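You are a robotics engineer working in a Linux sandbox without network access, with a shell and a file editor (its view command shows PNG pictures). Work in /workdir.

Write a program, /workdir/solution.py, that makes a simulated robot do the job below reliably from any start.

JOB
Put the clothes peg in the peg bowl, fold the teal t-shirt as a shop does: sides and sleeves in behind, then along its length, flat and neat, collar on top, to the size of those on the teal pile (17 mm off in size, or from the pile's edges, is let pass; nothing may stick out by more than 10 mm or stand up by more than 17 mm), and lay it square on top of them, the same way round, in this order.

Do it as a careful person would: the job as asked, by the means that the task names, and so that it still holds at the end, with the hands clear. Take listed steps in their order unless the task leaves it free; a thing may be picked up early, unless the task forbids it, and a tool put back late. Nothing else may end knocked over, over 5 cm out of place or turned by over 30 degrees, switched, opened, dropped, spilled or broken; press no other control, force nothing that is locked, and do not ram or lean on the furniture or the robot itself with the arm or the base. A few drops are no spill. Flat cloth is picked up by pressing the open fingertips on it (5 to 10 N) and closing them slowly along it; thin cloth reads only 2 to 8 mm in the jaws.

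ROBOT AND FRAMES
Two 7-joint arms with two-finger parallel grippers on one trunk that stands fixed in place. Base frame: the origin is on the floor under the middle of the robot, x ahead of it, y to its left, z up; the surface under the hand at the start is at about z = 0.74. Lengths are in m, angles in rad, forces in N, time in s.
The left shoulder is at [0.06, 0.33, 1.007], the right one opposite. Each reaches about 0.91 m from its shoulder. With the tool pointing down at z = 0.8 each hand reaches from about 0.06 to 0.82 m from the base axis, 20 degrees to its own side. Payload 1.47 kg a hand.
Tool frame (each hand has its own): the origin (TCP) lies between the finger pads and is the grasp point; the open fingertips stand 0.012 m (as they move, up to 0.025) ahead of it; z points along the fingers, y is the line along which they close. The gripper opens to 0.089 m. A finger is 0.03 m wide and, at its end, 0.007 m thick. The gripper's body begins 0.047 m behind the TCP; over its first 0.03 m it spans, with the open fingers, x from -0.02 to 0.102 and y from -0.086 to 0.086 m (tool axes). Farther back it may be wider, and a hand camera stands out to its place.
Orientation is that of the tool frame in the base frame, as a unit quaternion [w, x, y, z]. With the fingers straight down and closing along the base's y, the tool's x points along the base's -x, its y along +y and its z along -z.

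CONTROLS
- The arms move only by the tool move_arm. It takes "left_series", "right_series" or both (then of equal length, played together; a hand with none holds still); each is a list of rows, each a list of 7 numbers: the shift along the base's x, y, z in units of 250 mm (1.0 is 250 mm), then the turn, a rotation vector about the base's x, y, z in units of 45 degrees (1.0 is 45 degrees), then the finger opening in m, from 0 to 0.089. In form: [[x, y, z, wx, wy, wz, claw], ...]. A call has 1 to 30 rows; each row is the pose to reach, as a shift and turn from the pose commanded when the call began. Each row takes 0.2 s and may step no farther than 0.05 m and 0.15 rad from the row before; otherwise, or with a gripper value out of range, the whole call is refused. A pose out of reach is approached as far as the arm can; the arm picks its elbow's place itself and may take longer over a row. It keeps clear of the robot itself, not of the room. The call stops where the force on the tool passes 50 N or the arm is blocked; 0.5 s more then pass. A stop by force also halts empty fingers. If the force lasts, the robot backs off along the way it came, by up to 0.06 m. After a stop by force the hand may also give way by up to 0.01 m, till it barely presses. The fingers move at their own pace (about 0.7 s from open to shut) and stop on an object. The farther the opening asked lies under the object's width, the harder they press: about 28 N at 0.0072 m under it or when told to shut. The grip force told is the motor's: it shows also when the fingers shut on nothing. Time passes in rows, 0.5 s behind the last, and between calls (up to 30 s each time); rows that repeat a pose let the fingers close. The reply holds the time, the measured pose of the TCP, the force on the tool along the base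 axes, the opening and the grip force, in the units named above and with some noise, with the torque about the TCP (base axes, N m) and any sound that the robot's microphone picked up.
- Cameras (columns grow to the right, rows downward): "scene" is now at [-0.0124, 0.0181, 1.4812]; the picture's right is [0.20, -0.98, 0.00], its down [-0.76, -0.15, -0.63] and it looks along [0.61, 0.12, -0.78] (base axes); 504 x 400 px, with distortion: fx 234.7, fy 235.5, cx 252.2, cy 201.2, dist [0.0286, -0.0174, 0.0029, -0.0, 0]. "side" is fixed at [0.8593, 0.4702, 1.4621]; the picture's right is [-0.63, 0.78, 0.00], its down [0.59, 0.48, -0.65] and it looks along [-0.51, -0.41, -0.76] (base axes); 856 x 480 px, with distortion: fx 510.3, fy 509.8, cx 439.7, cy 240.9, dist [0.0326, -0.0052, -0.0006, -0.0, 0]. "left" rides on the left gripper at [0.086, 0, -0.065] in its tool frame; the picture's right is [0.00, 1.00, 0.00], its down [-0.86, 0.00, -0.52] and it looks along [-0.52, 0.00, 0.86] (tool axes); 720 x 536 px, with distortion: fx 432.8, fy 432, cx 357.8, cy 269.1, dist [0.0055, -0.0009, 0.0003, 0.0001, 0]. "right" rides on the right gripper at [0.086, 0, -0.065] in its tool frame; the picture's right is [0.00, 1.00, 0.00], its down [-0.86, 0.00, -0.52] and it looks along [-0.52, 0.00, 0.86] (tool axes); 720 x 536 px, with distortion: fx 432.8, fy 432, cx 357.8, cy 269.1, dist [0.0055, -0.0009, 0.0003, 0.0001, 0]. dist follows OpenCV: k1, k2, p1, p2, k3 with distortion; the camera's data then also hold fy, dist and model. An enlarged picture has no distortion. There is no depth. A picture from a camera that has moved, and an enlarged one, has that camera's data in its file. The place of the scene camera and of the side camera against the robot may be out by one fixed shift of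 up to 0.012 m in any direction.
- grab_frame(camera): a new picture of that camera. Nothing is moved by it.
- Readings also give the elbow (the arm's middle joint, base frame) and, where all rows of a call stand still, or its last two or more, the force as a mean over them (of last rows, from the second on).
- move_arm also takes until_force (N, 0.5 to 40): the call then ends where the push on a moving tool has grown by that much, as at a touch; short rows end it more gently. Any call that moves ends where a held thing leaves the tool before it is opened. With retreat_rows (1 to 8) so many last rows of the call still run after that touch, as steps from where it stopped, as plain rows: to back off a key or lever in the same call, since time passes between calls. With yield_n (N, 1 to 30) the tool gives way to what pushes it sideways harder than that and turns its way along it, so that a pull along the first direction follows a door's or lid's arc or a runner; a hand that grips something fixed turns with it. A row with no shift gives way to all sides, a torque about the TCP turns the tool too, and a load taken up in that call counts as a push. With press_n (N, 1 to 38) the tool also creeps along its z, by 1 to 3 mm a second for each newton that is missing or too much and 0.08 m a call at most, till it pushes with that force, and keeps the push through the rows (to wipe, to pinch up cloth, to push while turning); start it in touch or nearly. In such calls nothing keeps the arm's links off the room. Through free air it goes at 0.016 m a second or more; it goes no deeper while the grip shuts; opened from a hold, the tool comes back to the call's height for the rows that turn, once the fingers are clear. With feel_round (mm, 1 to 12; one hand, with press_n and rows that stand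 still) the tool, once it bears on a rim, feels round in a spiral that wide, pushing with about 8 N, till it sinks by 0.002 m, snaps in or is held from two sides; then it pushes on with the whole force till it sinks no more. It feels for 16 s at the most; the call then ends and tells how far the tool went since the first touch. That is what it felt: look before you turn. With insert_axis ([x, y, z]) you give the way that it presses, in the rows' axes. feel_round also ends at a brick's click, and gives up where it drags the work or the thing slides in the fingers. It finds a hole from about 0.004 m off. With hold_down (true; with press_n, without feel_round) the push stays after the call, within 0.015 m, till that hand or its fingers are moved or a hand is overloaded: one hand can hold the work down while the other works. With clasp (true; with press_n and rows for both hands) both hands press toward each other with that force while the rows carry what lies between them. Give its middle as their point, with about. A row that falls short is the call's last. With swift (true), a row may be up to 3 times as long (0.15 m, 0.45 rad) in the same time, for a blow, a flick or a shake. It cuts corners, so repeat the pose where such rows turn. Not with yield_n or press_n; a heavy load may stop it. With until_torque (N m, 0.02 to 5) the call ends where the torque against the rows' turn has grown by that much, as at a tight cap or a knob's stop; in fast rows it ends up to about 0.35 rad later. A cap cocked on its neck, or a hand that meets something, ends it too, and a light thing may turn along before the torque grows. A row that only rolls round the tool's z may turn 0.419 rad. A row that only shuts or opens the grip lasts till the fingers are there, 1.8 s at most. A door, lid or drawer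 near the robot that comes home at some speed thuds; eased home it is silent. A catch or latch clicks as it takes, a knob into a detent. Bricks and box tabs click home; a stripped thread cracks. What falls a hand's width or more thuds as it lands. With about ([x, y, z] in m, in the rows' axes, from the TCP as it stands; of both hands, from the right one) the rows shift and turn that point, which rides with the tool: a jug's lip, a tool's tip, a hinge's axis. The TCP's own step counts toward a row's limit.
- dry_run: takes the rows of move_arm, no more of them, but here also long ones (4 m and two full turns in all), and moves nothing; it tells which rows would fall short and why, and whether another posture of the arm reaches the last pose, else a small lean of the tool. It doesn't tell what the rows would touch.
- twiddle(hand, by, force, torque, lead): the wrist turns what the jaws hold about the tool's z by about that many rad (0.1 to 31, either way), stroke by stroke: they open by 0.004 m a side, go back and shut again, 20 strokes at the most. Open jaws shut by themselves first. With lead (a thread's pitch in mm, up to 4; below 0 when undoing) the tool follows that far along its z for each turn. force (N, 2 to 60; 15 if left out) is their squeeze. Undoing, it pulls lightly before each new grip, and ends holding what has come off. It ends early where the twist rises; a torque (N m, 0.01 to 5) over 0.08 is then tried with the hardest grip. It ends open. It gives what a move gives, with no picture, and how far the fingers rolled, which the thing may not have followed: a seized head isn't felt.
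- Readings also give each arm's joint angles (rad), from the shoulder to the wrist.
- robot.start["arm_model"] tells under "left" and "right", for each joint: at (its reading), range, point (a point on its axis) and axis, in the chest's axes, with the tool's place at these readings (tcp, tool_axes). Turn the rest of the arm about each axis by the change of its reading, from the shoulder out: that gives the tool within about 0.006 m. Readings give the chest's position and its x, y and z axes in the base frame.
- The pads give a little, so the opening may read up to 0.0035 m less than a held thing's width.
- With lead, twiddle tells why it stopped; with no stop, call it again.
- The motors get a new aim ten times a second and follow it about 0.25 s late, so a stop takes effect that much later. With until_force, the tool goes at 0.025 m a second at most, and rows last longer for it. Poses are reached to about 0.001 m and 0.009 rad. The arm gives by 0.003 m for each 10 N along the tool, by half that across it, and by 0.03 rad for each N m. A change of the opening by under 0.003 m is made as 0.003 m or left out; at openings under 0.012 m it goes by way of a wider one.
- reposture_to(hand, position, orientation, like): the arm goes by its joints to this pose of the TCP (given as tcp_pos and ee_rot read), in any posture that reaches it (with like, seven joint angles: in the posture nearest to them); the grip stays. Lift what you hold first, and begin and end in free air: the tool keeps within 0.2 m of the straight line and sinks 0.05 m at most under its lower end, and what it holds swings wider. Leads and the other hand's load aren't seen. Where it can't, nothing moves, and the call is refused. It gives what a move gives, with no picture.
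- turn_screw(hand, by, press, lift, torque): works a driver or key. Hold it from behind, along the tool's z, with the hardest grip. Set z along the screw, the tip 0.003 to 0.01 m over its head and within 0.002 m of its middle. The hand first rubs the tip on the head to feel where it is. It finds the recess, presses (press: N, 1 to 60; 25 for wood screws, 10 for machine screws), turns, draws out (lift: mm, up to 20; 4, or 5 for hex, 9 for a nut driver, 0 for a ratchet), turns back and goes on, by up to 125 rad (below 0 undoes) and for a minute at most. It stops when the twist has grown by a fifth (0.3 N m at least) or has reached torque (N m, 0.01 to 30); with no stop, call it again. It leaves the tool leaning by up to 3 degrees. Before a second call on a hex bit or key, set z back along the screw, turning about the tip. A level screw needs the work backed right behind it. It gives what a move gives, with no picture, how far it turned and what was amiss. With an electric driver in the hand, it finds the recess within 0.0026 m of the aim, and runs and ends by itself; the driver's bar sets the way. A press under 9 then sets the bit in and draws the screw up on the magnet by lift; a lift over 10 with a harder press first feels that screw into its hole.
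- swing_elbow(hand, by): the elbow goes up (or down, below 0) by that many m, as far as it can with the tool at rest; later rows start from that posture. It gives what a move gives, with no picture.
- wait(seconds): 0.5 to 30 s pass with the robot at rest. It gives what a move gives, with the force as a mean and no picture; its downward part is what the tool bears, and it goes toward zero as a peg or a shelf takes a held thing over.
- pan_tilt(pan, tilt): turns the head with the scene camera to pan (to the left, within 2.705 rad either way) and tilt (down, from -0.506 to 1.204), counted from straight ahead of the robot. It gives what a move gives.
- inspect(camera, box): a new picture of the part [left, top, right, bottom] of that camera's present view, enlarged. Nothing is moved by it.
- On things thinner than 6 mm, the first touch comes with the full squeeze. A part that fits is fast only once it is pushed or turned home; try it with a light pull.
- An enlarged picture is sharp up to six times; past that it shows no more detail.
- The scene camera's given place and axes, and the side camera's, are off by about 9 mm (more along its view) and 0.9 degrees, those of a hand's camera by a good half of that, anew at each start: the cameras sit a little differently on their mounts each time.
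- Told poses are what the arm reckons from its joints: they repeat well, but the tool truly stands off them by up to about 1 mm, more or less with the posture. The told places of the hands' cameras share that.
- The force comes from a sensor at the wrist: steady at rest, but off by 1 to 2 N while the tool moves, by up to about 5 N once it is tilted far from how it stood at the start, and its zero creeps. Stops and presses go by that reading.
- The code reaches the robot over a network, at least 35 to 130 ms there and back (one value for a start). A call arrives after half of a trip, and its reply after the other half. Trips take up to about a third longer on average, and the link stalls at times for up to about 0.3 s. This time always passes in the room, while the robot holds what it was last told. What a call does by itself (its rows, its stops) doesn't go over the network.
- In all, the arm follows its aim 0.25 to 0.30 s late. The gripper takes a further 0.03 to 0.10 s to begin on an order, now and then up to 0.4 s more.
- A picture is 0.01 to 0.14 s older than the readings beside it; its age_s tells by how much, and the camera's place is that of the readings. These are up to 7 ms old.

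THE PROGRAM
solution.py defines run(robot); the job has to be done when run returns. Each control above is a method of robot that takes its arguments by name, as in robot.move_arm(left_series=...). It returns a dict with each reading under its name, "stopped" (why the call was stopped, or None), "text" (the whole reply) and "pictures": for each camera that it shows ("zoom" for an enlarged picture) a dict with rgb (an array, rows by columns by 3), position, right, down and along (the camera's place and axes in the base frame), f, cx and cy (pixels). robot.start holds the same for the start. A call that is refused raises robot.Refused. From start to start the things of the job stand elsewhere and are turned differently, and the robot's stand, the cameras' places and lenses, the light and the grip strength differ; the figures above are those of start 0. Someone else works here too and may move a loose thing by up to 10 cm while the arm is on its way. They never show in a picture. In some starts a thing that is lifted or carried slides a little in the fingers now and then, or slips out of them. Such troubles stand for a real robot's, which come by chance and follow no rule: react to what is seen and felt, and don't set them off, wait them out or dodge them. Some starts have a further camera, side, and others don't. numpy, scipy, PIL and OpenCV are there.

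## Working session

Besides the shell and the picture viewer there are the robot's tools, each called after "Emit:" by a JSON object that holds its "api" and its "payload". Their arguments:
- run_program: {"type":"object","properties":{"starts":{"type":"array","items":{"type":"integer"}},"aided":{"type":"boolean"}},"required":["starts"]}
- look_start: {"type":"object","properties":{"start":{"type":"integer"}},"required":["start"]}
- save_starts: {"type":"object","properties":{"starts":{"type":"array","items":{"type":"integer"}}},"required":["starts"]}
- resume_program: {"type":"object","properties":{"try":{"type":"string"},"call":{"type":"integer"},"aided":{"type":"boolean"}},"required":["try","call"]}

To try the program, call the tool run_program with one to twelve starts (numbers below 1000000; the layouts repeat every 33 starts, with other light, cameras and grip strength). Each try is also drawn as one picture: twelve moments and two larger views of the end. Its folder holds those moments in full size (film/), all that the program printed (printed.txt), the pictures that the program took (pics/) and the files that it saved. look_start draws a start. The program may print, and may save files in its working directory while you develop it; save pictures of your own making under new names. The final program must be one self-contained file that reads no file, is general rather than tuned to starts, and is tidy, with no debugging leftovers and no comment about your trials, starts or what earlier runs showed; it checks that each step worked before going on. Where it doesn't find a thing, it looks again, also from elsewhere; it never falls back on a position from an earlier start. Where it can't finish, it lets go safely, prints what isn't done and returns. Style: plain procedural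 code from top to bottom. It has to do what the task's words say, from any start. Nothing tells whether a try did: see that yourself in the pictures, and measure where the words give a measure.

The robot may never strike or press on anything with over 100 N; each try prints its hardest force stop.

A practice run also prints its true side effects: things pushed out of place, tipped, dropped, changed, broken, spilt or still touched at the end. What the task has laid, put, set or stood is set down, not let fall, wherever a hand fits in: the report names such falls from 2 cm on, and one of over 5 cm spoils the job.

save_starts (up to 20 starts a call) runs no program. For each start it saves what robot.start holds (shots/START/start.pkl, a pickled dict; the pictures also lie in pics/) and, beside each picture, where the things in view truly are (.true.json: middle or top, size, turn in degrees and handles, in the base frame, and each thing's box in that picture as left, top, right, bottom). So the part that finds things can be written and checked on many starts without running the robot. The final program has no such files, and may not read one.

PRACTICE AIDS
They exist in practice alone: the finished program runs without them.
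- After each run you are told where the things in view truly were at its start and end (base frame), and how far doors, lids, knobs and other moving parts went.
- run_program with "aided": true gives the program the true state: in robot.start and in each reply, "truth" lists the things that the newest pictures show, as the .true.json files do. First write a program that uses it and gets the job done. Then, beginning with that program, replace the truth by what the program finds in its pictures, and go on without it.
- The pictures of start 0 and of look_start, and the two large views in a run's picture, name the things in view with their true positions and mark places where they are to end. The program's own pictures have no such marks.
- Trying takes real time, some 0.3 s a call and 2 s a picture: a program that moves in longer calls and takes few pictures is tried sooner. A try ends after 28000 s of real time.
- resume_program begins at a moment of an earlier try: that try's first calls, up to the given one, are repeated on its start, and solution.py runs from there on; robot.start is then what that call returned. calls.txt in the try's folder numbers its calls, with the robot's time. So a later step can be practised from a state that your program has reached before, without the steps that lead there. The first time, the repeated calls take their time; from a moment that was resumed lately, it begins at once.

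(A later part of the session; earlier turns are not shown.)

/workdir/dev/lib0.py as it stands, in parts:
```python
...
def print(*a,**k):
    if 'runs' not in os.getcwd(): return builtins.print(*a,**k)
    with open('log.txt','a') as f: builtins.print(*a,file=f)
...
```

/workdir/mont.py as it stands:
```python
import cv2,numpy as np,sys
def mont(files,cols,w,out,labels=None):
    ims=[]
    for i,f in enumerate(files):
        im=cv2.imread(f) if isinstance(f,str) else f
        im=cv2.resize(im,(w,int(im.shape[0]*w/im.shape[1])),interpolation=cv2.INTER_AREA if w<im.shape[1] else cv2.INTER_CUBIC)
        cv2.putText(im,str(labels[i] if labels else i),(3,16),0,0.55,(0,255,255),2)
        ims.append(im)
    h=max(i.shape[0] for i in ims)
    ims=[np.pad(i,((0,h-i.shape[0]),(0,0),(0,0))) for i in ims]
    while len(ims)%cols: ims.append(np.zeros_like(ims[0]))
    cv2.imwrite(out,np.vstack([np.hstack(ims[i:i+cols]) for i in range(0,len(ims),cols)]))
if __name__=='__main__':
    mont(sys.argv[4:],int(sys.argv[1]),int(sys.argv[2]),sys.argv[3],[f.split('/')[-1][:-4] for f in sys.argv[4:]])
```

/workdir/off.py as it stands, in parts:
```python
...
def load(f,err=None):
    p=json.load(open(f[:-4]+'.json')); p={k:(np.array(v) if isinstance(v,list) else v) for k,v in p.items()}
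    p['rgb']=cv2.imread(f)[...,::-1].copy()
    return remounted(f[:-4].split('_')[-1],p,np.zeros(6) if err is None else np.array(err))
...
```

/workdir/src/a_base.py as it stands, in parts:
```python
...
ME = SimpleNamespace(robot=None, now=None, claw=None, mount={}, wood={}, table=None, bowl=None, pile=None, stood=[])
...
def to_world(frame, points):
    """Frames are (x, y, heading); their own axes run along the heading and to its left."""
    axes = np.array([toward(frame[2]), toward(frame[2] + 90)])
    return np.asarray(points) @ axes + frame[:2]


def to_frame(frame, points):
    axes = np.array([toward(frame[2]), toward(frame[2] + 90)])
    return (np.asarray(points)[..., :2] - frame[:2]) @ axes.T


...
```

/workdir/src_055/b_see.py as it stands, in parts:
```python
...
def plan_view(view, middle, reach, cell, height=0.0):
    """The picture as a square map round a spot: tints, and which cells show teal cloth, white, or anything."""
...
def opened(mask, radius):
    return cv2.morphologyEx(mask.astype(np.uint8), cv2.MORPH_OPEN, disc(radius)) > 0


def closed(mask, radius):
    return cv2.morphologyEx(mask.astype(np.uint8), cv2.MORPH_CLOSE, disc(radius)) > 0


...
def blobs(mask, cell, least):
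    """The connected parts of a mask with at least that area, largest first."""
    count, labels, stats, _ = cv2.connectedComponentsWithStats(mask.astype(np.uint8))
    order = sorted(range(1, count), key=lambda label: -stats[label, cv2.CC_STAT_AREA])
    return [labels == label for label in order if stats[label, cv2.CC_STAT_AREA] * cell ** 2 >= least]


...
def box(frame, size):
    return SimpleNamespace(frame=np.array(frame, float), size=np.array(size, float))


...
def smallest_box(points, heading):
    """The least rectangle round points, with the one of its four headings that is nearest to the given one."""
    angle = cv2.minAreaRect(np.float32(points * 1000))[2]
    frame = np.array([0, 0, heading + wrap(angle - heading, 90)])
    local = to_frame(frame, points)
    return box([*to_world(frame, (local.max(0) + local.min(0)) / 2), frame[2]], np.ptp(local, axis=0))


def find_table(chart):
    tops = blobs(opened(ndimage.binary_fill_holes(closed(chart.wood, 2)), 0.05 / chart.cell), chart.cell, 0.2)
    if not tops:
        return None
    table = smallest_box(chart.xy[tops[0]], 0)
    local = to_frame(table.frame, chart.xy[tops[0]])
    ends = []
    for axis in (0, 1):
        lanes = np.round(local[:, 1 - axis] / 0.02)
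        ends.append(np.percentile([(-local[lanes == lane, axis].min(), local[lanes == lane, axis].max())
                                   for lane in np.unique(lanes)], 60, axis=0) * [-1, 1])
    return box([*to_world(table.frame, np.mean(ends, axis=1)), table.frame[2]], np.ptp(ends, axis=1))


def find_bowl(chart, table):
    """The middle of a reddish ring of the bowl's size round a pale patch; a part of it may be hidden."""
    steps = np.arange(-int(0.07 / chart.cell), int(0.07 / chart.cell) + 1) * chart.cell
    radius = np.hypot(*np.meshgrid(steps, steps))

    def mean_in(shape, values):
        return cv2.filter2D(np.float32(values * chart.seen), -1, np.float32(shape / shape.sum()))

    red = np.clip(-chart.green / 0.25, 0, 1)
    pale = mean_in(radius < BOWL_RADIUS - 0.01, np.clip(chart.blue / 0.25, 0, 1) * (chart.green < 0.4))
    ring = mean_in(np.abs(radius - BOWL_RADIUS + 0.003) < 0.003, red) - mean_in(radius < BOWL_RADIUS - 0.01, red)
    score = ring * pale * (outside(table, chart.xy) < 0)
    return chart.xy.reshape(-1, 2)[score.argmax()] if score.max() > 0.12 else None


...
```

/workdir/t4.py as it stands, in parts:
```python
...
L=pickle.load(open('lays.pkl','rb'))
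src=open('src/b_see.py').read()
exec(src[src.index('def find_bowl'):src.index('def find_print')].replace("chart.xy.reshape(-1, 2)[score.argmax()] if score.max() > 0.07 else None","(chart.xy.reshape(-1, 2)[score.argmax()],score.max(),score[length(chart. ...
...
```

View /workdir/v/a.png

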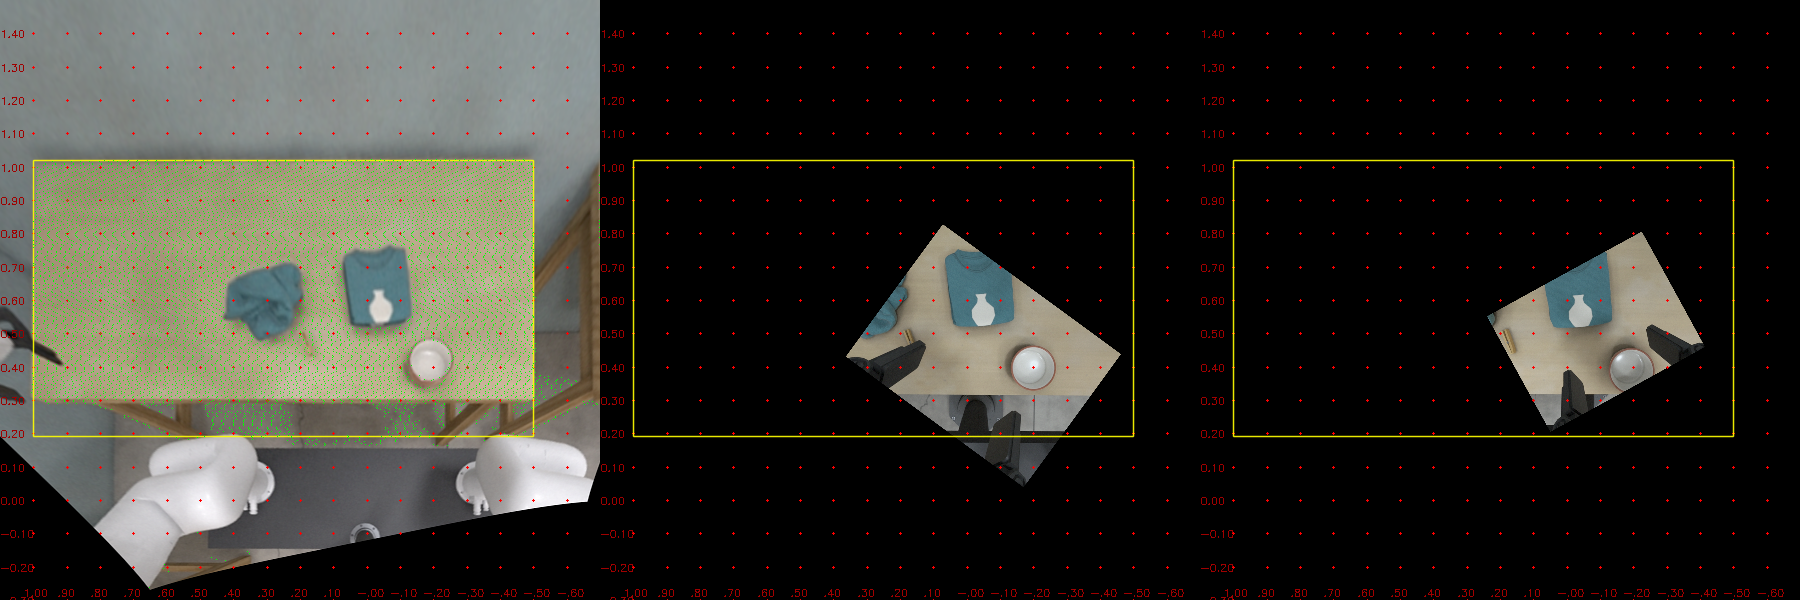

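```bash
cd /workdir; python3 - <<'E'
p='src/b_see.py'; s=open(p).read()
old=s[s.index("def find_table(chart):"):s.index("def find_bowl(")]
new='''def find_table(chart):
    """The table top as a box, each of its edges set where the wood's colour breaks off most sharply."""
    tops = blobs(opened(ndimage.binary_fill_holes(closed(chart.wood, 2)), 0.05 / chart.cell), chart.cell, 0.2)
    if not tops:
        return None
    table = smallest_box(chart.xy[tops[0]], 0)
    unlike = np.minimum(np.abs(chart.green) + np.abs(chart.blue) + 0.5 * np.abs(chart.bright), 0.5) + ~chart.seen
    local, ends = to_frame(table.frame, chart.xy), np.zeros((2, 2))
    for axis, (index, side) in product((0, 1), enumerate((-1, 1))):
        steps = np.arange(table.size[axis] / 2 - 0.2, table.size[axis] / 2 + 0.05, chart.cell)
        lanes = np.abs(local[..., 1 - axis]) < 0.35 * table.size[1 - axis]
        profile = np.array([np.median(unlike[lanes & (np.abs(side * local[..., axis] - step) < chart.cell)]) for step in steps])
        rise = np.nan_to_num(profile[4:] - profile[:-4], nan=0.5)
        ends[axis, index] = side * steps[2 + np.argmax(rise > 0.8 * min(rise.max(), 0.3))]
    return box([*to_world(table.frame, ends.mean(1)), table.frame[2]], np.ptp(ends, axis=1))


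'''
s=s.replace(old,new); open(p,'w').write(s)
E
cat > t15.py <<'E'
from off import *
import warnings; warnings.simplefilter('ignore')
LL=pickle.load(open('lays.pkl','rb')); out=[]; seen=set()
for d in sorted(glob.glob('runs/0[2-9][0-9]_start*')):
    s=int(d.split('start')[1]); r=int(d[5:8])
    if s in seen or not (r==21 or r>=46): continue
    fs=sorted(glob.glob(d+'/pics/*scene.png'))
    if len(fs)<2: continue
    seen.add(s); ME.wood={}
    v=load(fs[1]); T=find_table(plan_view(v,(0.7,0.2),1.2,0.004,0.0)); R=LL[s%33]['table']
    fr=lambda T:to_world(T.frame,[-T.size[0]/2,0])[0]
    out.append((s,*T.size,T.frame[2],(fr(T)-0.012+0.025)%0.05-0.025,fr(T)-fr(R),T.frame[1]-R.frame[1]))
O=np.array(out); print(len(O),O.mean(0).round(3),O.std(0).round(3),O.min(0).round(3),O.max(0).round(3),sep='\n')
print(O[(np.abs(O[:,1]-.74)>.035)|(np.abs(O[:,2]-1.5)>.07)|(np.abs(O[:,3])>3)].round(3))
E
python3 t15.py
```

```text
58
[ 5.431e+01  7.120e-01  1.490e+00 -2.290e-01  3.000e-03  1.700e-02
 -1.000e-03]
[4.0348e+01 1.5000e-02 2.6000e-02 8.7400e-01 1.2000e-02 1.5000e-02
 1.9000e-02]
[ 0.     0.686  1.392 -2.505 -0.025 -0.022 -0.043]
[1.280e+02 7.450e-01 1.541e+00 2.045e+00 2.100e-02 7.000e-02 5.900e-02]
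[[ 0.000e+00  6.950e-01  1.483e+00 -1.187e+00 -1.300e-02  1.800e-02
  -2.000e-03]
 [ 4.000e+00  7.040e-01  1.480e+00  0.000e+00  1.200e-02  1.600e-02
   0.000e+00]
 [ 9.000e+00  6.930e-01  1.452e+00  9.000e-01  4.000e-03  1.700e-02
   3.000e-03]
 [ 3.300e+01  6.860e-01  1.469e+00 -4.530e-01 -1.300e-02  1.700e-02
  -1.700e-02]
 [ 3.700e+01  7.000e-01  1.472e+00  0.000e+00  4.000e-03  8.000e-03
   0.000e+00]
 [ 5.000e+01  7.000e-01  1.476e+00  0.000e+00  1.800e-02  1.300e-02
   3.500e-02]
 [ 8.300e+01  6.930e-01  1.468e+00  1.283e+00 -1.600e-02 -2.200e-02
   2.000e-03]
 [ 7.900e+01  6.890e-01  1.451e+00 -8.030e-01  1.200e-02  1.600e-02
  -2.000e-03]
 [ 2.400e+01  6.960e-01  1.472e+00  0.000e+00  0.000e+00  2.000e-02
   0.000e+00]
 [ 4.400e+01  6.960e-01  1.484e+00  0.000e+00  1.600e-02  3.800e-02
   2.000e-02]
 [ 9.100e+01  7.200e-01  1.392e+00  0.000e+00  0.000e+00  2.000e-02
  -2.300e-02]
 [ 9.600e+01  7.040e-01  1.496e+00 -8.880e-01  2.000e-03  3.100e-02
  -1.200e-02]
 [ 9.800e+01  6.880e-01  1.463e+00 -9.550e-01 -3.000e-03  2.100e-02
   3.400e-02]
 [ 9.400e+01  7.000e-01  1.472e+00  0.000e+00  8.000e-03  2.900e-02
   5.900e-02]
 [ 2.800e+01  6.920e-01  1.464e+00  0.000e+00 -4.000e-03  1.700e-02
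  -1.000e-03]
 [ 1.600e+01  6.880e-01  1.468e+00  0.000e+00 -2.000e-03  1.600e-02
   2.000e-03]
 [ 2.000e+01  6.870e-01  1.468e+00  3.560e-01 -1.400e-02  3.700e-02
  -0.000e+00]
 [ 2.500e+01  6.920e-01  1.456e+00  0.000e+00 -1.200e-02  8.000e-03
   1.700e-02]
 [ 1.020e+02  7.020e-01  1.472e+00 -5.620e-01  1.000e-02  2.000e-02
  -2.600e-02]
 [ 1.030e+02  6.960e-01  1.484e+00  0.000e+00  0.000e+00  4.000e-03
  -1.400e-02]
 [ 1.240e+02  7.000e-01  1.476e+00  0.000e+00  1.600e-02  3.600e-02
  -1.000e-03]]
```

```bash
cd /workdir; sed -i 's/steps\[2 + np.argmax(rise/steps[4 + np.argmax(rise/' src/b_see.py; for s in 101 102 109 111 112 119 122 128; do echo "== $s"; grep -E "shift|PILE p|box|!!|END [ac]|over|side " runs/058_start$s/log.txt | grep -v fold_side | sed -E 's/^ *\[[0-9]+\] //; s/0\.([0-9]{3})/\1/g; s/, / /g; s/corners.*own/own/' | cut -c1-200; done
```

```text
== 101
shift [566 285 11.712] [566 285 11.712] 6.6624 6.6624
shift [566 285 11.712] [739 -076 11.712] 6.6624 5.2278
PILE pushed [721 -089 12.424] ([722 -088 771] -78.0) ([734 -082 0.75] -81.0)
side 1 [312 228] [0.0 0.0] [083 088 0.09 091 092 084]
side -1 [0.31 -237] [-005 -007] [072 072 069 067 068 076]
box [588 344 -31.951] [442 176] 8776
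box [601 237 -32.979] [438 173] 8967
box [716 157 -35.286] [222 0.18] 8697
box [549 124 -207.798] [226 179] 8642
shift [721 -093 12.775] [721 -093 12.775] 3127 3127
END a own [[108 29] [87 -49] [12 26] [31 -37]] neck [99 16] top 818 pile ([2 5] -78.0)
over [009 009 006 002 -001] [-011 -006 -005 -004 -004] [001 -042 007 007 003] [001 001 -001 006 -001]
over [001 001 001 0.0 -001] [-011 -006 -005 -004 -004] [002 -042 003 0.0 001] [001 001 -0.0 006 -003]
END c own [[105 30] [84 -53] [10 25] [31 -38]] neck [99 17] top 819 pile ([2 5] -78.0)
PILE pushed [579 301 11.217] ([0.59 0.29 771] -75.0) ([599 299 0.75] -77.0)
== 102
side 1 [285 184] [0.0 0.0] [078 086 087 088 085 083]
side -1 [312 -229] [-001 0.0] [092 093 082 081 087 086]
box [523 462 -16.714] [428 187] 8484
box [549 344 -26.123] [427 208] 8243
box [656 291 -19.16] [202 199] 8543
box [418 267 15172] [206 196] 865
shift [563 039 15.929] [563 039 15.929] 0072 0072
END a own [[72 58] [12 -37] [-4 -4] [2 -23]] neck [88 -10] top 829 pile ([3 1] -74.0)
over [007 008 008 005 004] [002 005 014 014 001] [011 014 013 012 006] [001 001 -002 004 -006]
over [004 005 005 005 005] [002 -0.0 002 003 -004] [005 008 007 007 002] [002 001 -002 004 -006]
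END c own [[74 59] [14 -34] [-1 -5] [4 -20]] neck [95 -10] top 824 pile ([3 1] -74.0)
== 109
side 1 [318 215] [0.0 0.0] [083 088 0.09 091 092 087]
side -1 [311 -219] [-006 -007] [075 078 079 079 078 0.08]
box [621 299 -32.234] [0.42 176] 9211
box [642 201 -38.815] [413 177] 9284
box [735 128 -39.529] [202 179] 9074
box [518 128 -188.375] [206 0.18] 8874
box [518 151 -207.773] [205 0.18] 8918
shift [0.66 -106 18.384] [0.66 -106 18.384] 0396 0396
END a own [[65 19] [74 -39] [-1 36] [0 -38]] neck [80 14] top 821 pile ([2 0] -72.0)
over [004 007 008 005 002] [-006 -002 0.0 -001 -004] [011 011 014 012 009] [001 001 -002 004 -005]
over [003 004 003 003 001] [-005 -001 001 -001 -003] [006 002 008 007 003] [001 001 -003 004 -004]
END c own [[69 17] [77 -42] [-1 36] [-2 -39]] neck [88 14] top 817 pile ([3 0] -72.0)
== 111
shift [754 122 4.086] [754 122 4.086] 9.1633 9.1633
shift [754 122 4.086] [699 -194 4.086] 9.1633 6.5071
PILE pushed [733 -172 15.325] ([734 -182 771] -74.0) ([744 -146 0.75] -75.0)
side 1 [328 0.19] [0.0 0.0] [078 081 083 081 079 072]
side -1 [328 -189] [001 006] [082 083 0.08 078 086 088]
box [648 211 -6.524] [424 166] 9265
box [657 118 -18.406] [412 174] 8837
box [0.77 077 -12.642] [192 173] 9023
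box [559 149 134.769] [0.2 171] 905
box [558 141 147.495] [0.2 172] 8927
shift [734 -172 15.271] [734 -172 15.271] 1.2007 1.2007
END a own [[39 21] [31 -34] [3 41] [9 4]] neck [87 -10] top 828 pile ([-2 -9] -74.0)
over [009 008 007 004 002] [-006 -005 -004 -004 -003] [0.02 021 021 015 0.01] [-005 004 -001 004 004]
over [009 008 007 004 003] [-005 -004 -002 -003 -002] [013 014 -046 009 006] [-005 004 -001 004 004]
END c own [[40 19] [31 -36] [2 41] [6 -1]] neck [91 -8] top 831 pile ([-2 -9] -74.0)
PILE pushed [0.72 139 5.809] ([739 126 771] -82.0) ([751 127 0.75] -85.0)
== 112
side 1 [308 199] [0.0 0.0] [087 093 097 097 092 088]
side -1 [313 -238] [-009 -007] [065 062 058 059 068 0.07]
box [546 171 -18.527] [435 172] 8776
box [557 0.08 -27.725] [429 175] 8648
box [667 018 -25.049] [199 173] 9139
box [452 085 144.86] [209 175] 8848
shift [592 -239 1868] [592 -239 1868] 104 104
END a own [[72 32] [56 -23] [18 24] [21 -46]] neck [94 -5] top 823 pile ([3 0] -79.0)
over [-002 002 001 -002 -005] [-004 001 006 007 -002] [001 -048 0.01 008 006] [0.0 -0.0 -002 005 -006]
over [-002 001 -0.0 -002 -005] [-004 -0.0 0.0 001 -002] [001 -0.05 005 004 002] [001 001 -001 005 -005]
END c own [[81 36] [58 -22] [21 23] [20 -47]] neck [99 -7] top 815 pile ([3 0] -79.0)
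== 119
shift [784 -086 -15.48] [784 -086 -15.48] 5.5069 5.5069
shift [784 -086 -15.48] [784 -086 -15.48] 5.5069 5.5069
shift [784 -086 -15.48] [784 -086 -15.48] 5.5069 5.5069
shift [784 -086 -15.48] [784 -086 -15.48] 5.5069 5.5069
shift [784 -086 -15.48] [784 -086 -15.48] 5.5069 5.5069
shift [784 -086 -15.48] [784 -086 -15.48] 5.5069 5.5069
shift [784 -086 -15.48] [784 -086 -15.48] 5.5069 5.5069
side 1 [313 224] [0.0 0.0] [084 094 097 097 095 088]
side -1 [313 -219] [-008 -0.01] [066 072 078 079 082 075]
box [659 0.33 -37.901] [414 179] 8896
box [649 244 -48.122] [406 185] 8793
box [725 154 -45.514] [199 188] 8846
box [558 0.17 -202.816] [205 0.19] 8557
shift [784 -085 -15.49] [784 -085 -15.49] 11968 11968
END a own [[84 10] [60 -45] [19 17] [20 -41]] neck [89 -3] top 826 pile ([2 -2] -106.0)
over [005 006 006 004 -001] [003 005 012 013 -001] [001 -004 007 007 004] [001 -001 -001 004 -006]
over [001 001 001 -001 -001] [004 002 005 007 -001] [001 -005 003 003 002] [001 -0.0 -001 004 -005]
END c own [[93 10] [63 -46] [19 15] [20 -43]] neck [96 -4] top 826 pile ([2 -2] -106.0)
== 122
shift [572 405 -13.491] [572 445 -13.491] 6.0027 5.8295
PILE pushed [572 449 -1691] ([574 0.45 771] -102.0) ([584 446 0.75] -103.0)
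side 1 [328 187] [0.0 0.0] [0.08 092 098 098 093 085]
side -1 [313 -228] [-005 -009] [069 071 0.07 068 072 072]
box [556 203 -1816] [409 0.17] 8932
box [0.59 095 -17.74] [414 174] 8779
box [718 056 -23.231] [205 176] 8442
box [487 094 14856] [207 172] 8512
shift [561 461 -8.773] [527 346 -24.373] 9.4536 1.3157
PILE pushed [524 338 -25.001] ([522 341 771] -116.0) ([534 334 0.75] -118.0)
END a own [[71 23] [57 -52] [22 3] [-15 -50]] neck [90 7] top 0.82 pile ([-3 2] -116.0)
over [002 003 005 004 003] [001 -004 -001 -0.0 002] [005 003 0.01 009 004] [001 -002 0.0 004 -007]
over [002 003 004 004 004] [001 -003 -001 -0.0 002] [005 001 003 003 003] [001 -002 001 004 -006]
END c own [[70 31] [60 -54] [22 3] [-15 -53]] neck [95 8] top 816 pile ([-3 2] -116.0)
PILE pushed [551 475 -3.908] ([557 473 771] -96.0) ([573 464 0.75] -98.0)
PILE pushed [0.56 402 -12.825] ([566 399 771] -105.0) ([0.58 0.39 0.75] -107.0)
== 128
side 1 [328 191] [0.0 0.0] [068 089 0.09 089 088 084]
side -1 [314 -216] [003 -004] [094 099 097 093 0.09 082]
box [528 233 -6.592] [0.42 0.19] 8424
box [531 0.13 2.262] [421 0.21] 8102
box [658 131 1.855] [207 218] 7684
box [451 039 166.827] [205 214] 7914
shift [617 -206 34.488] [617 -206 34.488] 0172 0172
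END a own [[51 122] [84 -86] [-1 -1] [12 36]] neck [92 -27] top 818 pile ([2 -1] -56.0)
over [015 019 021 025 025] [007 006 005 005 -003] [004 004 005 006 -001] [0.0 -0.0 001 004 -005]
over [-002 008 009 009 012] [004 002 0.0 001 -001] [006 006 -051 001 -001] [0.0 -0.0 0.0 004 -005]
END c own [[51 122] [85 -86] [0 2] [11 32]] neck [98 -22] top 823 pile ([2 -1] -56.0)
```

```bash
cd /workdir; cat sees.py | head -20; ls runs/058_start128/see*.jpg | wc -l; ls runs/058_start102/see*.jpg | wc -l; python3 - <<'E'
import cv2,glob,numpy as np
rows=[]
for s,first in ((128,4),(102,4),(100,4),(112,5)):
    fs=sorted(glob.glob(f'/workdir/runs/058_start{s}/see*.jpg'))[first-1:first+7]
    rows.append(np.hstack([cv2.resize(cv2.imread(f),(245,245),interpolation=cv2.INTER_AREA) for f in fs]))
cv2.imwrite('/workdir/v/a.png',np.vstack(rows))
E
```

```text
"""sees.py run px cols [pattern] [starts] : montage of the see*.jpg of a batch"""
import sys,glob,re
from mont import mont
run,px,cols=sys.argv[1],int(sys.argv[2]),int(sys.argv[3]); sel=sys.argv[4] if len(sys.argv)>4 else ':'
fs=[]
for r in run.split(','):
  for d in sorted(glob.glob(f'runs/{r}_start*'),key=lambda d:int(d.split('start')[1])):
    if len(sys.argv)>5 and d.split('start')[1] not in sys.argv[5].split(','): continue
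    a=sorted(glob.glob(d+'/see*.jpg'))
    fs+=eval(f'a[{sel}]') if ':' in sel else [a[int(i)] for i in sel.split(',') if -len(a)<=int(i)<len(a)]
mont(fs,cols,px,'v/a.png',[f.split('start')[1].replace('/see',':')[:-4] for f in fs])
12
12
```

View /workdir/v/a.png

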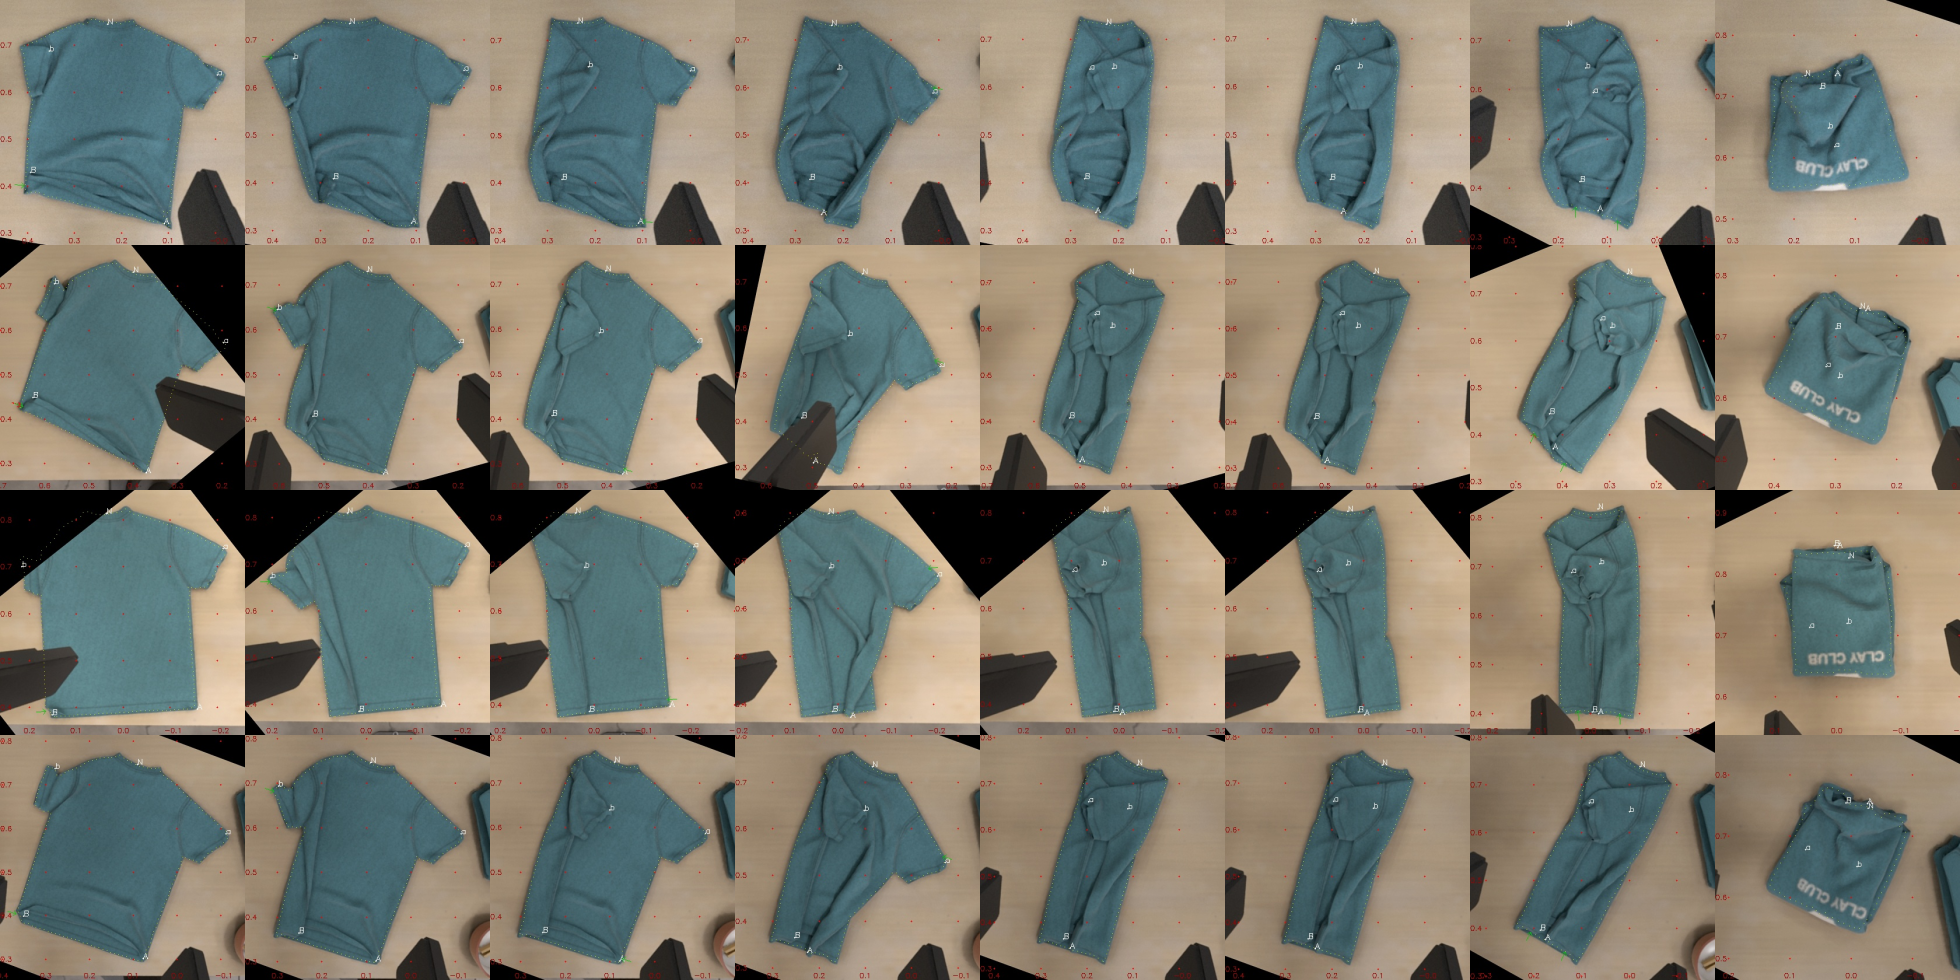

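```bash
cd /workdir; cat hm.py; python3 hm.py 058 240 4 ac 101,102,109,111,112,119,122,124
```

```text
"""hm.py run px cols [tags] [starts]: stereo height maps in the pile's frame"""
from off import *
def heights(views,frame,cell=0.001,r=0.14,hs=np.arange(-0.016,0.112,0.002),win=7):
    g=np.arange(r,-r,-cell); U,V=np.meshgrid(g,g,indexing='ij'); xy=to_world(frame,np.stack([U,V],-1))
    G=[]
    for v in views:
        a=np.log(v.rgb.astype(np.float32).mean(2)+8); a=cv2.GaussianBlur(a,(0,0),0.9)-cv2.GaussianBlur(a,(0,0),6)
        a=a/(np.sqrt(cv2.GaussianBlur(a*a,(0,0),6))+0.004); G.append(a)
    C=[]
    for h in hs:
        W=np.array([cv2.remap(a,project(v,at(xy,h)).astype(np.float32),None,cv2.INTER_LINEAR) for v,a in zip(views,G)])
        C.append(cv2.GaussianBlur((W.sum(0)**2-(W**2).sum(0))/(len(W)*(len(W)-1)),(0,0),win*0.001/cell*0.6))
    C=np.array(C); return hs[C.argmax(0)],C.max(0)
if __name__=='__main__':
  ims=[]; px=int(sys.argv[2]); tags=sys.argv[4] if len(sys.argv)>4 else 'a'
  for d in sorted(glob.glob(f'runs/{sys.argv[1]}_start*'),key=lambda d:int(d.split('start')[1])):
    s=d.split('start')[1]
    if len(sys.argv)>5 and s not in sys.argv[5].split(','): continue
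    for tag in tags:
        if not os.path.exists(d+f'/end{tag}.pkl'): continue
        E=pickle.load(open(d+f'/end{tag}.pkl','rb')); H,C=heights(E['views'],E['pile'].frame); t=np.ones(H.shape,bool); t[10:-10,25:-25]=0; t[-60:]=0; t&=(C>0.15)&(H<0.015); z0=np.median(H[t]); H=cv2.medianBlur(np.float32(H-E.get('lift',0.042)-z0),5)
        core=H[140-95:140+100,140-78:140+78]; print(s+tag,'pct 10/50/90/99',np.round(np.percentile(core,[10,50,90,99])*1000),'z0',round(z0*1000),'true',round(1000*(E['truth']['top_z']-0.74-E['lift'])) if 'truth' in E else '')
        im=cv2.resize(cv2.applyColorMap(np.uint8(np.clip(H/0.05,0,1)*255),cv2.COLORMAP_TURBO),(px,px))
        k=px/280; cv2.rectangle(im,(int(48*k),int(28*k)),(int(232*k),int(252*k)),(255,255,255),1); cv2.putText(im,s+tag,(3,18),0,0.6,(255,255,255),2); ims.append(im)
  bar=cv2.resize(cv2.applyColorMap(np.uint8(np.linspace(255,0,px))[:,None],cv2.COLORMAP_TURBO),(px,px))
  for k in range(0,51,10): cv2.putText(bar,str(k),(5,int(np.clip(px-k/50*px+5,14,px-2))),0,0.6,(255,255,255),2)
  ims.append(bar); c=int(sys.argv[3]); ims+=[ims[0]*0]*(-len(ims)%c)
  cv2.imwrite('v/a.png',np.vstack([np.hstack(ims[i:i+c]) for i in range(0,len(ims),c)]))
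101a pct 10/50/90/99 [14. 24. 32. 48.] z0 0 true 36
101c pct 10/50/90/99 [10. 20. 28. 50.] z0 0 true 37
102a pct 10/50/90/99 [ 4. 26. 40. 46.] z0 2 true 47
102c pct 10/50/90/99 [ 2. 20. 34. 50.] z0 4 true 42
109a pct 10/50/90/99 [16. 32. 38. 40.] z0 4 true 39
109c pct 10/50/90/99 [12. 24. 30. 38.] z0 4 true 35
111a pct 10/50/90/99 [ 6. 36. 44. 48.] z0 0 true 46
111c pct 10/50/90/99 [ 4. 24. 32. 48.] z0 2 true 49
112a pct 10/50/90/99 [16. 30. 38. 42.] z0 4 true 41
112c pct 10/50/90/99 [14. 24. 30. 38.] z0 4 true 33
119a pct 10/50/90/99 [20. 26. 36. 50.] z0 -6 true 44
119c pct 10/50/90/99 [14. 20. 30. 38.] z0 -6 true 44
122a pct 10/50/90/99 [18. 34. 40. 46.] z0 -8 true 38
122c pct 10/50/90/99 [ 8. 20. 26. 34.] z0 -4 true 34
124a pct 10/50/90/99 [18. 26. 40. 44.] z0 -2 true 46
124c pct 10/50/90/99 [12. 20. 30. 36.] z0 -2 true 41
```

View /workdir/v/a.png

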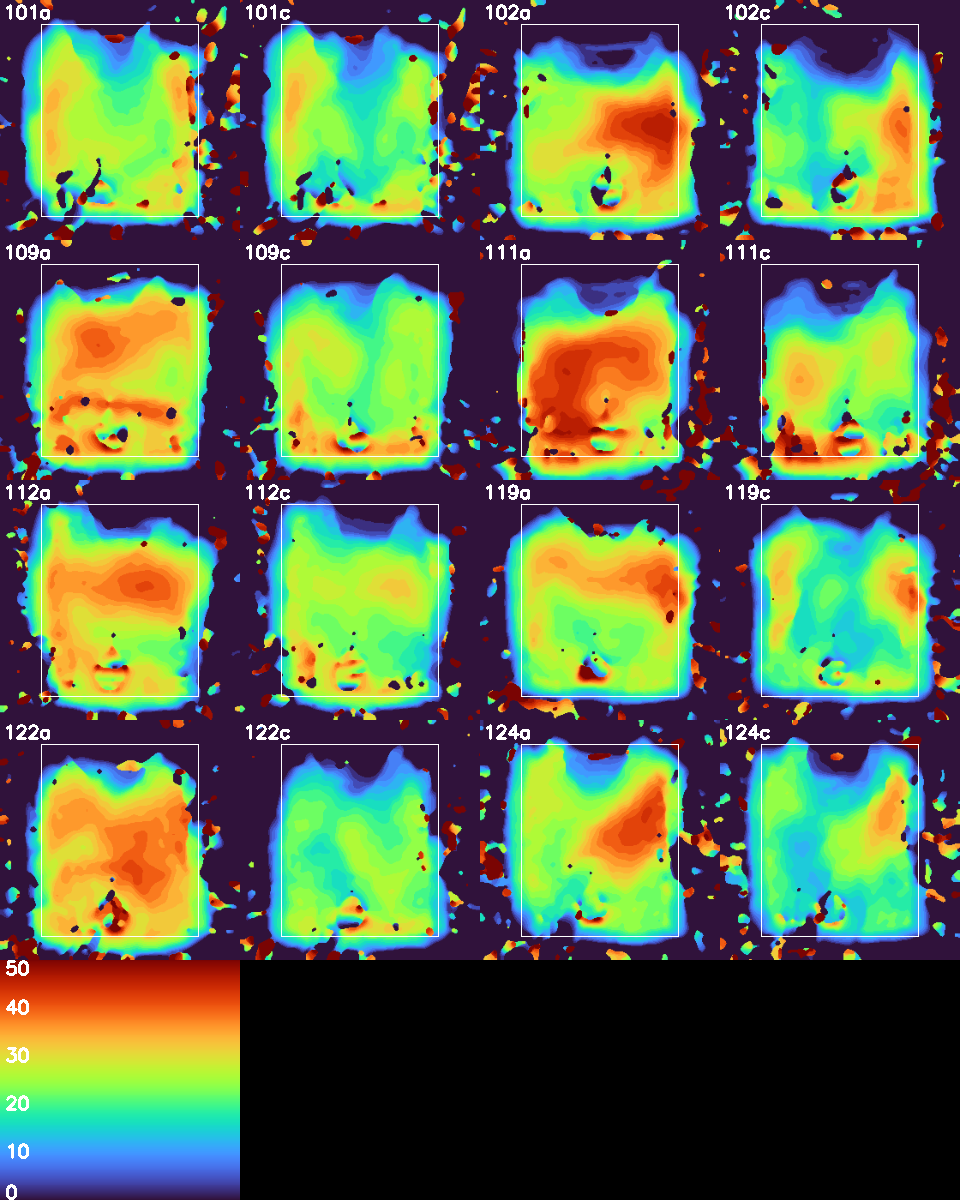

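```bash
cd /workdir
grep -A12 "spread ends 2" runs/058_start111/log.txt | grep -E "pinch|SLIP" | head -5 | cut -c1-150;  grep -E "pinch|SLIP" runs/058_start119/log.txt | head -24 | cut -c1-110;  grep -E "pinch" runs/058_start107/log.txt | tail -14 | cut -c1-110; python3 - <<'E'
import cv2,glob,numpy as np
rows=[]
for s,first in ((107,3),(111,3),(119,3)):
    fs=sorted(glob.glob(f'/workdir/runs/058_start{s}/see*.jpg'))[first-1:first+5]
    rows.append(np.hstack([cv2.resize(cv2.imread(f),(290,290),interpolation=cv2.INTER_AREA) for f in fs]))
cv2.imwrite('/workdir/v/a.png',np.vstack(rows))
E
```

```text
  pinch l [0.74, 0.4] 223 -> [0.731, 0.391, 0.743] F 4.5 w 0.0039
  pinch r [0.73, 0.118] 133 -> [0.723, 0.129, 0.749] F 3.6 w 0.0
  pinch r [0.728, 0.12] 133 -> [0.72, 0.133, 0.749] F 4.3 w 0.0
  pinch r [0.726, 0.122] 133 -> [0.715, 0.138, 0.748] F 3.7 w 0.0008
SLIPPED in lay_by_hem l[0.731, 0.391, 0.744] w0.0039 r[0.712, 0.116, 0.85] w0.03
  pinch l [0.729, 0.222] 127 -> [0.718, 0.237, 0.745] F 4.1 w 0.0037
  pinch l [0.608, 0.518] -95 -> [0.607, 0.504, 0.743] F 5.0 w 0.0025
  pinch r [0.536, 0.082] 92 -> [0.537, 0.097, 0.745] F 5.1 w 0.0031
  pinch l [0.769, 0.37] 208 -> [0.758, 0.364, 0.744] F 3.7 w 0.0037
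  pinch r [0.68, 0.074] 118 -> [0.675, 0.085, 0.744] F 4.1 w 0.0
  pinch r [0.679, 0.076] 118 -> [0.674, 0.091, 0.745] F 4.0 w 0.0012
  pinch r [0.677, 0.079] 118 -> [0.67, 0.096, 0.745] F 4.3 w 0.0009
SLIPPED in lay_by_hem l[0.758, 0.364, 0.746] w0.0037 r[0.67, 0.081, 0.851] w0.0301
  pinch l [0.556, 0.575] -103 -> [0.553, 0.56, 0.744] F 4.2 w 0.0025
  pinch r [0.497, 0.098] 81 -> [0.5, 0.114, 0.744] F 4.8 w 0.0025
  pinch l [0.795, 0.378] -178 -> [0.78, 0.38, 0.747] F 3.2 w 0.0025
  pinch r [0.394, 0.118] 32 -> [0.409, 0.127, 0.743] F 4.9 w 0.0
  pinch r [0.397, 0.119] 32 -> [0.412, 0.129, 0.743] F 5.3 w 0.0
  pinch r [0.4, 0.121] 32 -> [0.418, 0.134, 0.743] F 5.2 w 0.0009
SLIPPED in lay_by_ends l[0.78, 0.381, 0.748] w0.0025 r[0.405, 0.125, 0.849] w0.0301
  pinch l [0.532, 0.566] -98 -> [0.53, 0.551, 0.744] F 4.3 w 0.0028
  pinch r [0.471, 0.088] 92 -> [0.471, 0.105, 0.743] F 5.1 w 0.0019
  pinch r [0.471, 0.091] 92 -> [0.471, 0.11, 0.743] F 5.0 w 0.0025
  pinch l [0.83, 0.366] 203 -> [0.821, 0.358, 0.751] F 3.3 w 0.0012
  pinch l [0.828, 0.365] 203 -> [0.817, 0.357, 0.75] F 4.6 w 0.0025
  pinch r [0.719, 0.09] 113 -> [0.716, 0.105, 0.747] F 4.8 w 0.0019
  pinch r [0.718, 0.092] 113 -> [0.714, 0.108, 0.747] F 4.6 w 0.0025
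  pinch l [0.605, 0.553] -127 -> [0.595, 0.541, 0.745] F 4.1 w 0.0025
  pinch l [0.824, 0.444] -127 -> [0.817, 0.431, 0.747] F 4.4 w 0.0025
  pinch r [0.667, 0.111] 126 -> [0.66, 0.124, 0.746] F 4.1 w 0.0032
  pinch l [0.418, 0.301] -51 -> [0.428, 0.291, 0.744] F 4.9 w 0.0036
  pinch r [0.385, 0.002] 39 -> [0.397, 0.012, 0.744] F 5.1 w 0.0029
  pinch l [0.398, 0.313] -49 -> [0.407, 0.303, 0.744] F 4.1 w 0.0032
  pinch r [0.376, 0.019] 41 -> [0.387, 0.03, 0.743] F 6.0 w 0.0029
  pinch r [0.821, -0.075] 141 -> [0.8, -0.058, 0.769] F 3.6 w 0.0
  pinch r [0.819, -0.073] 141 -> [0.797, -0.054, 0.769] F 3.5 w 0.0
  pinch r [0.816, -0.071] 141 -> [0.793, -0.052, 0.769] F 6.1 w 0.0
  pinch r [0.831, -0.071] 150 -> [0.81, -0.055, 0.77] F 3.1 w 0.0
  pinch r [0.829, -0.07] 150 -> [0.808, -0.054, 0.77] F 3.4 w 0.0
  pinch r [0.826, -0.068] 150 -> [0.804, -0.052, 0.769] F 4.0 w 0.0
  pinch r [0.836, -0.073] 142 -> [0.818, -0.055, 0.769] F 4.0 w 0.0
  pinch r [0.834, -0.071] 142 -> [0.815, -0.053, 0.77] F 4.1 w 0.0
  pinch r [0.831, -0.069] 142 -> [0.811, -0.049, 0.769] F 3.9 w 0.0
```

View /workdir/v/a.png

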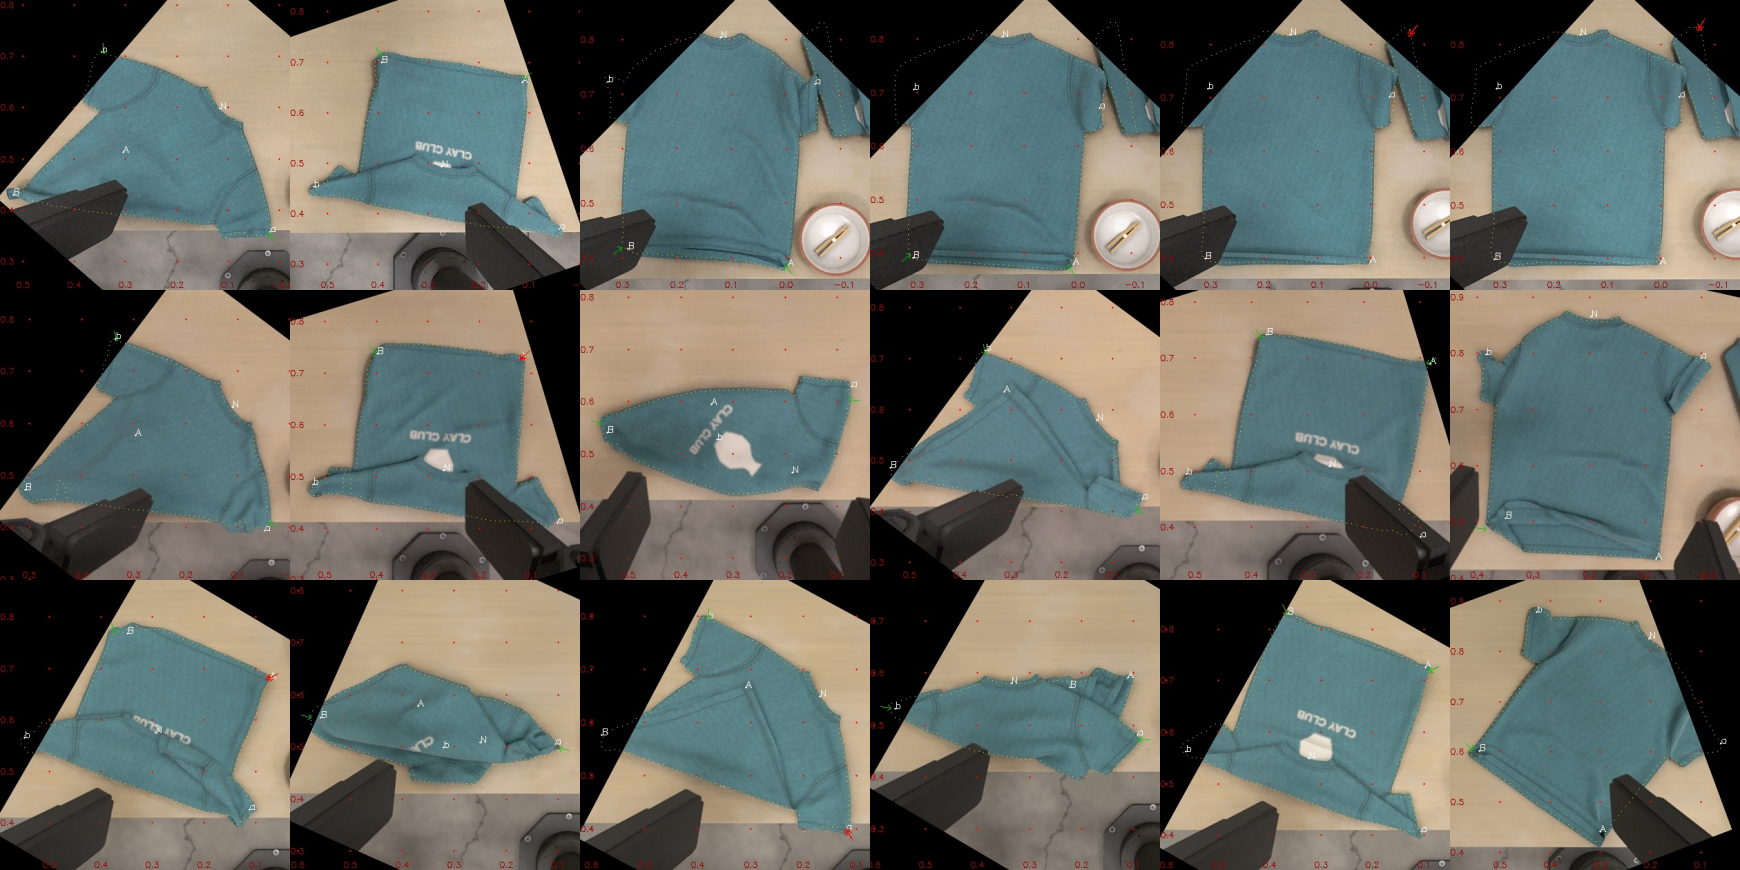

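```bash
cd /workdir; cat t11.py | head -30
```

```text
from off import *
import off
off.note=lambda *a:None
ims=[]
for n,sh,hem,own,neck in pickle.load(open('flats.pkl','rb')):
    if hem is None: print(n,'no hem'); continue
    fr=true_axis(sh,hem); e=to_frame(fr,neck); l=to_frame(fr,sh.outline)
    print(n,'neck',np.round(e*1000),'sides',[round(1000*(edge_at(l,1,a)-edge_at(l,-1,a))/2) for a in (0.05,0.12,0.19)],'turn',round(fr[2]-hem[2],1))
    im=np.full((250,270,3),255,np.uint8); f=lambda p:(int(135-p[1]*500),int(235-p[0]*500)); poly(im,f,l,(0,0,0)); poly(im,f,np.array(SHIRT_SHAPE+[(a,-b) for a,b in SHIRT_SHAPE[::-1]]),(0,160,0)); cv2.circle(im,f(e),2,(0,0,255),-1); cv2.putText(im,n,(70,150),0,0.5,(0,0,0),1); ims.append(im)
ims+=[ims[0]*0]*(-len(ims)%6)
cv2.imwrite('v/a.png',np.vstack([np.hstack(ims[i:i+6]) for i in range(0,len(ims),6)]))
```

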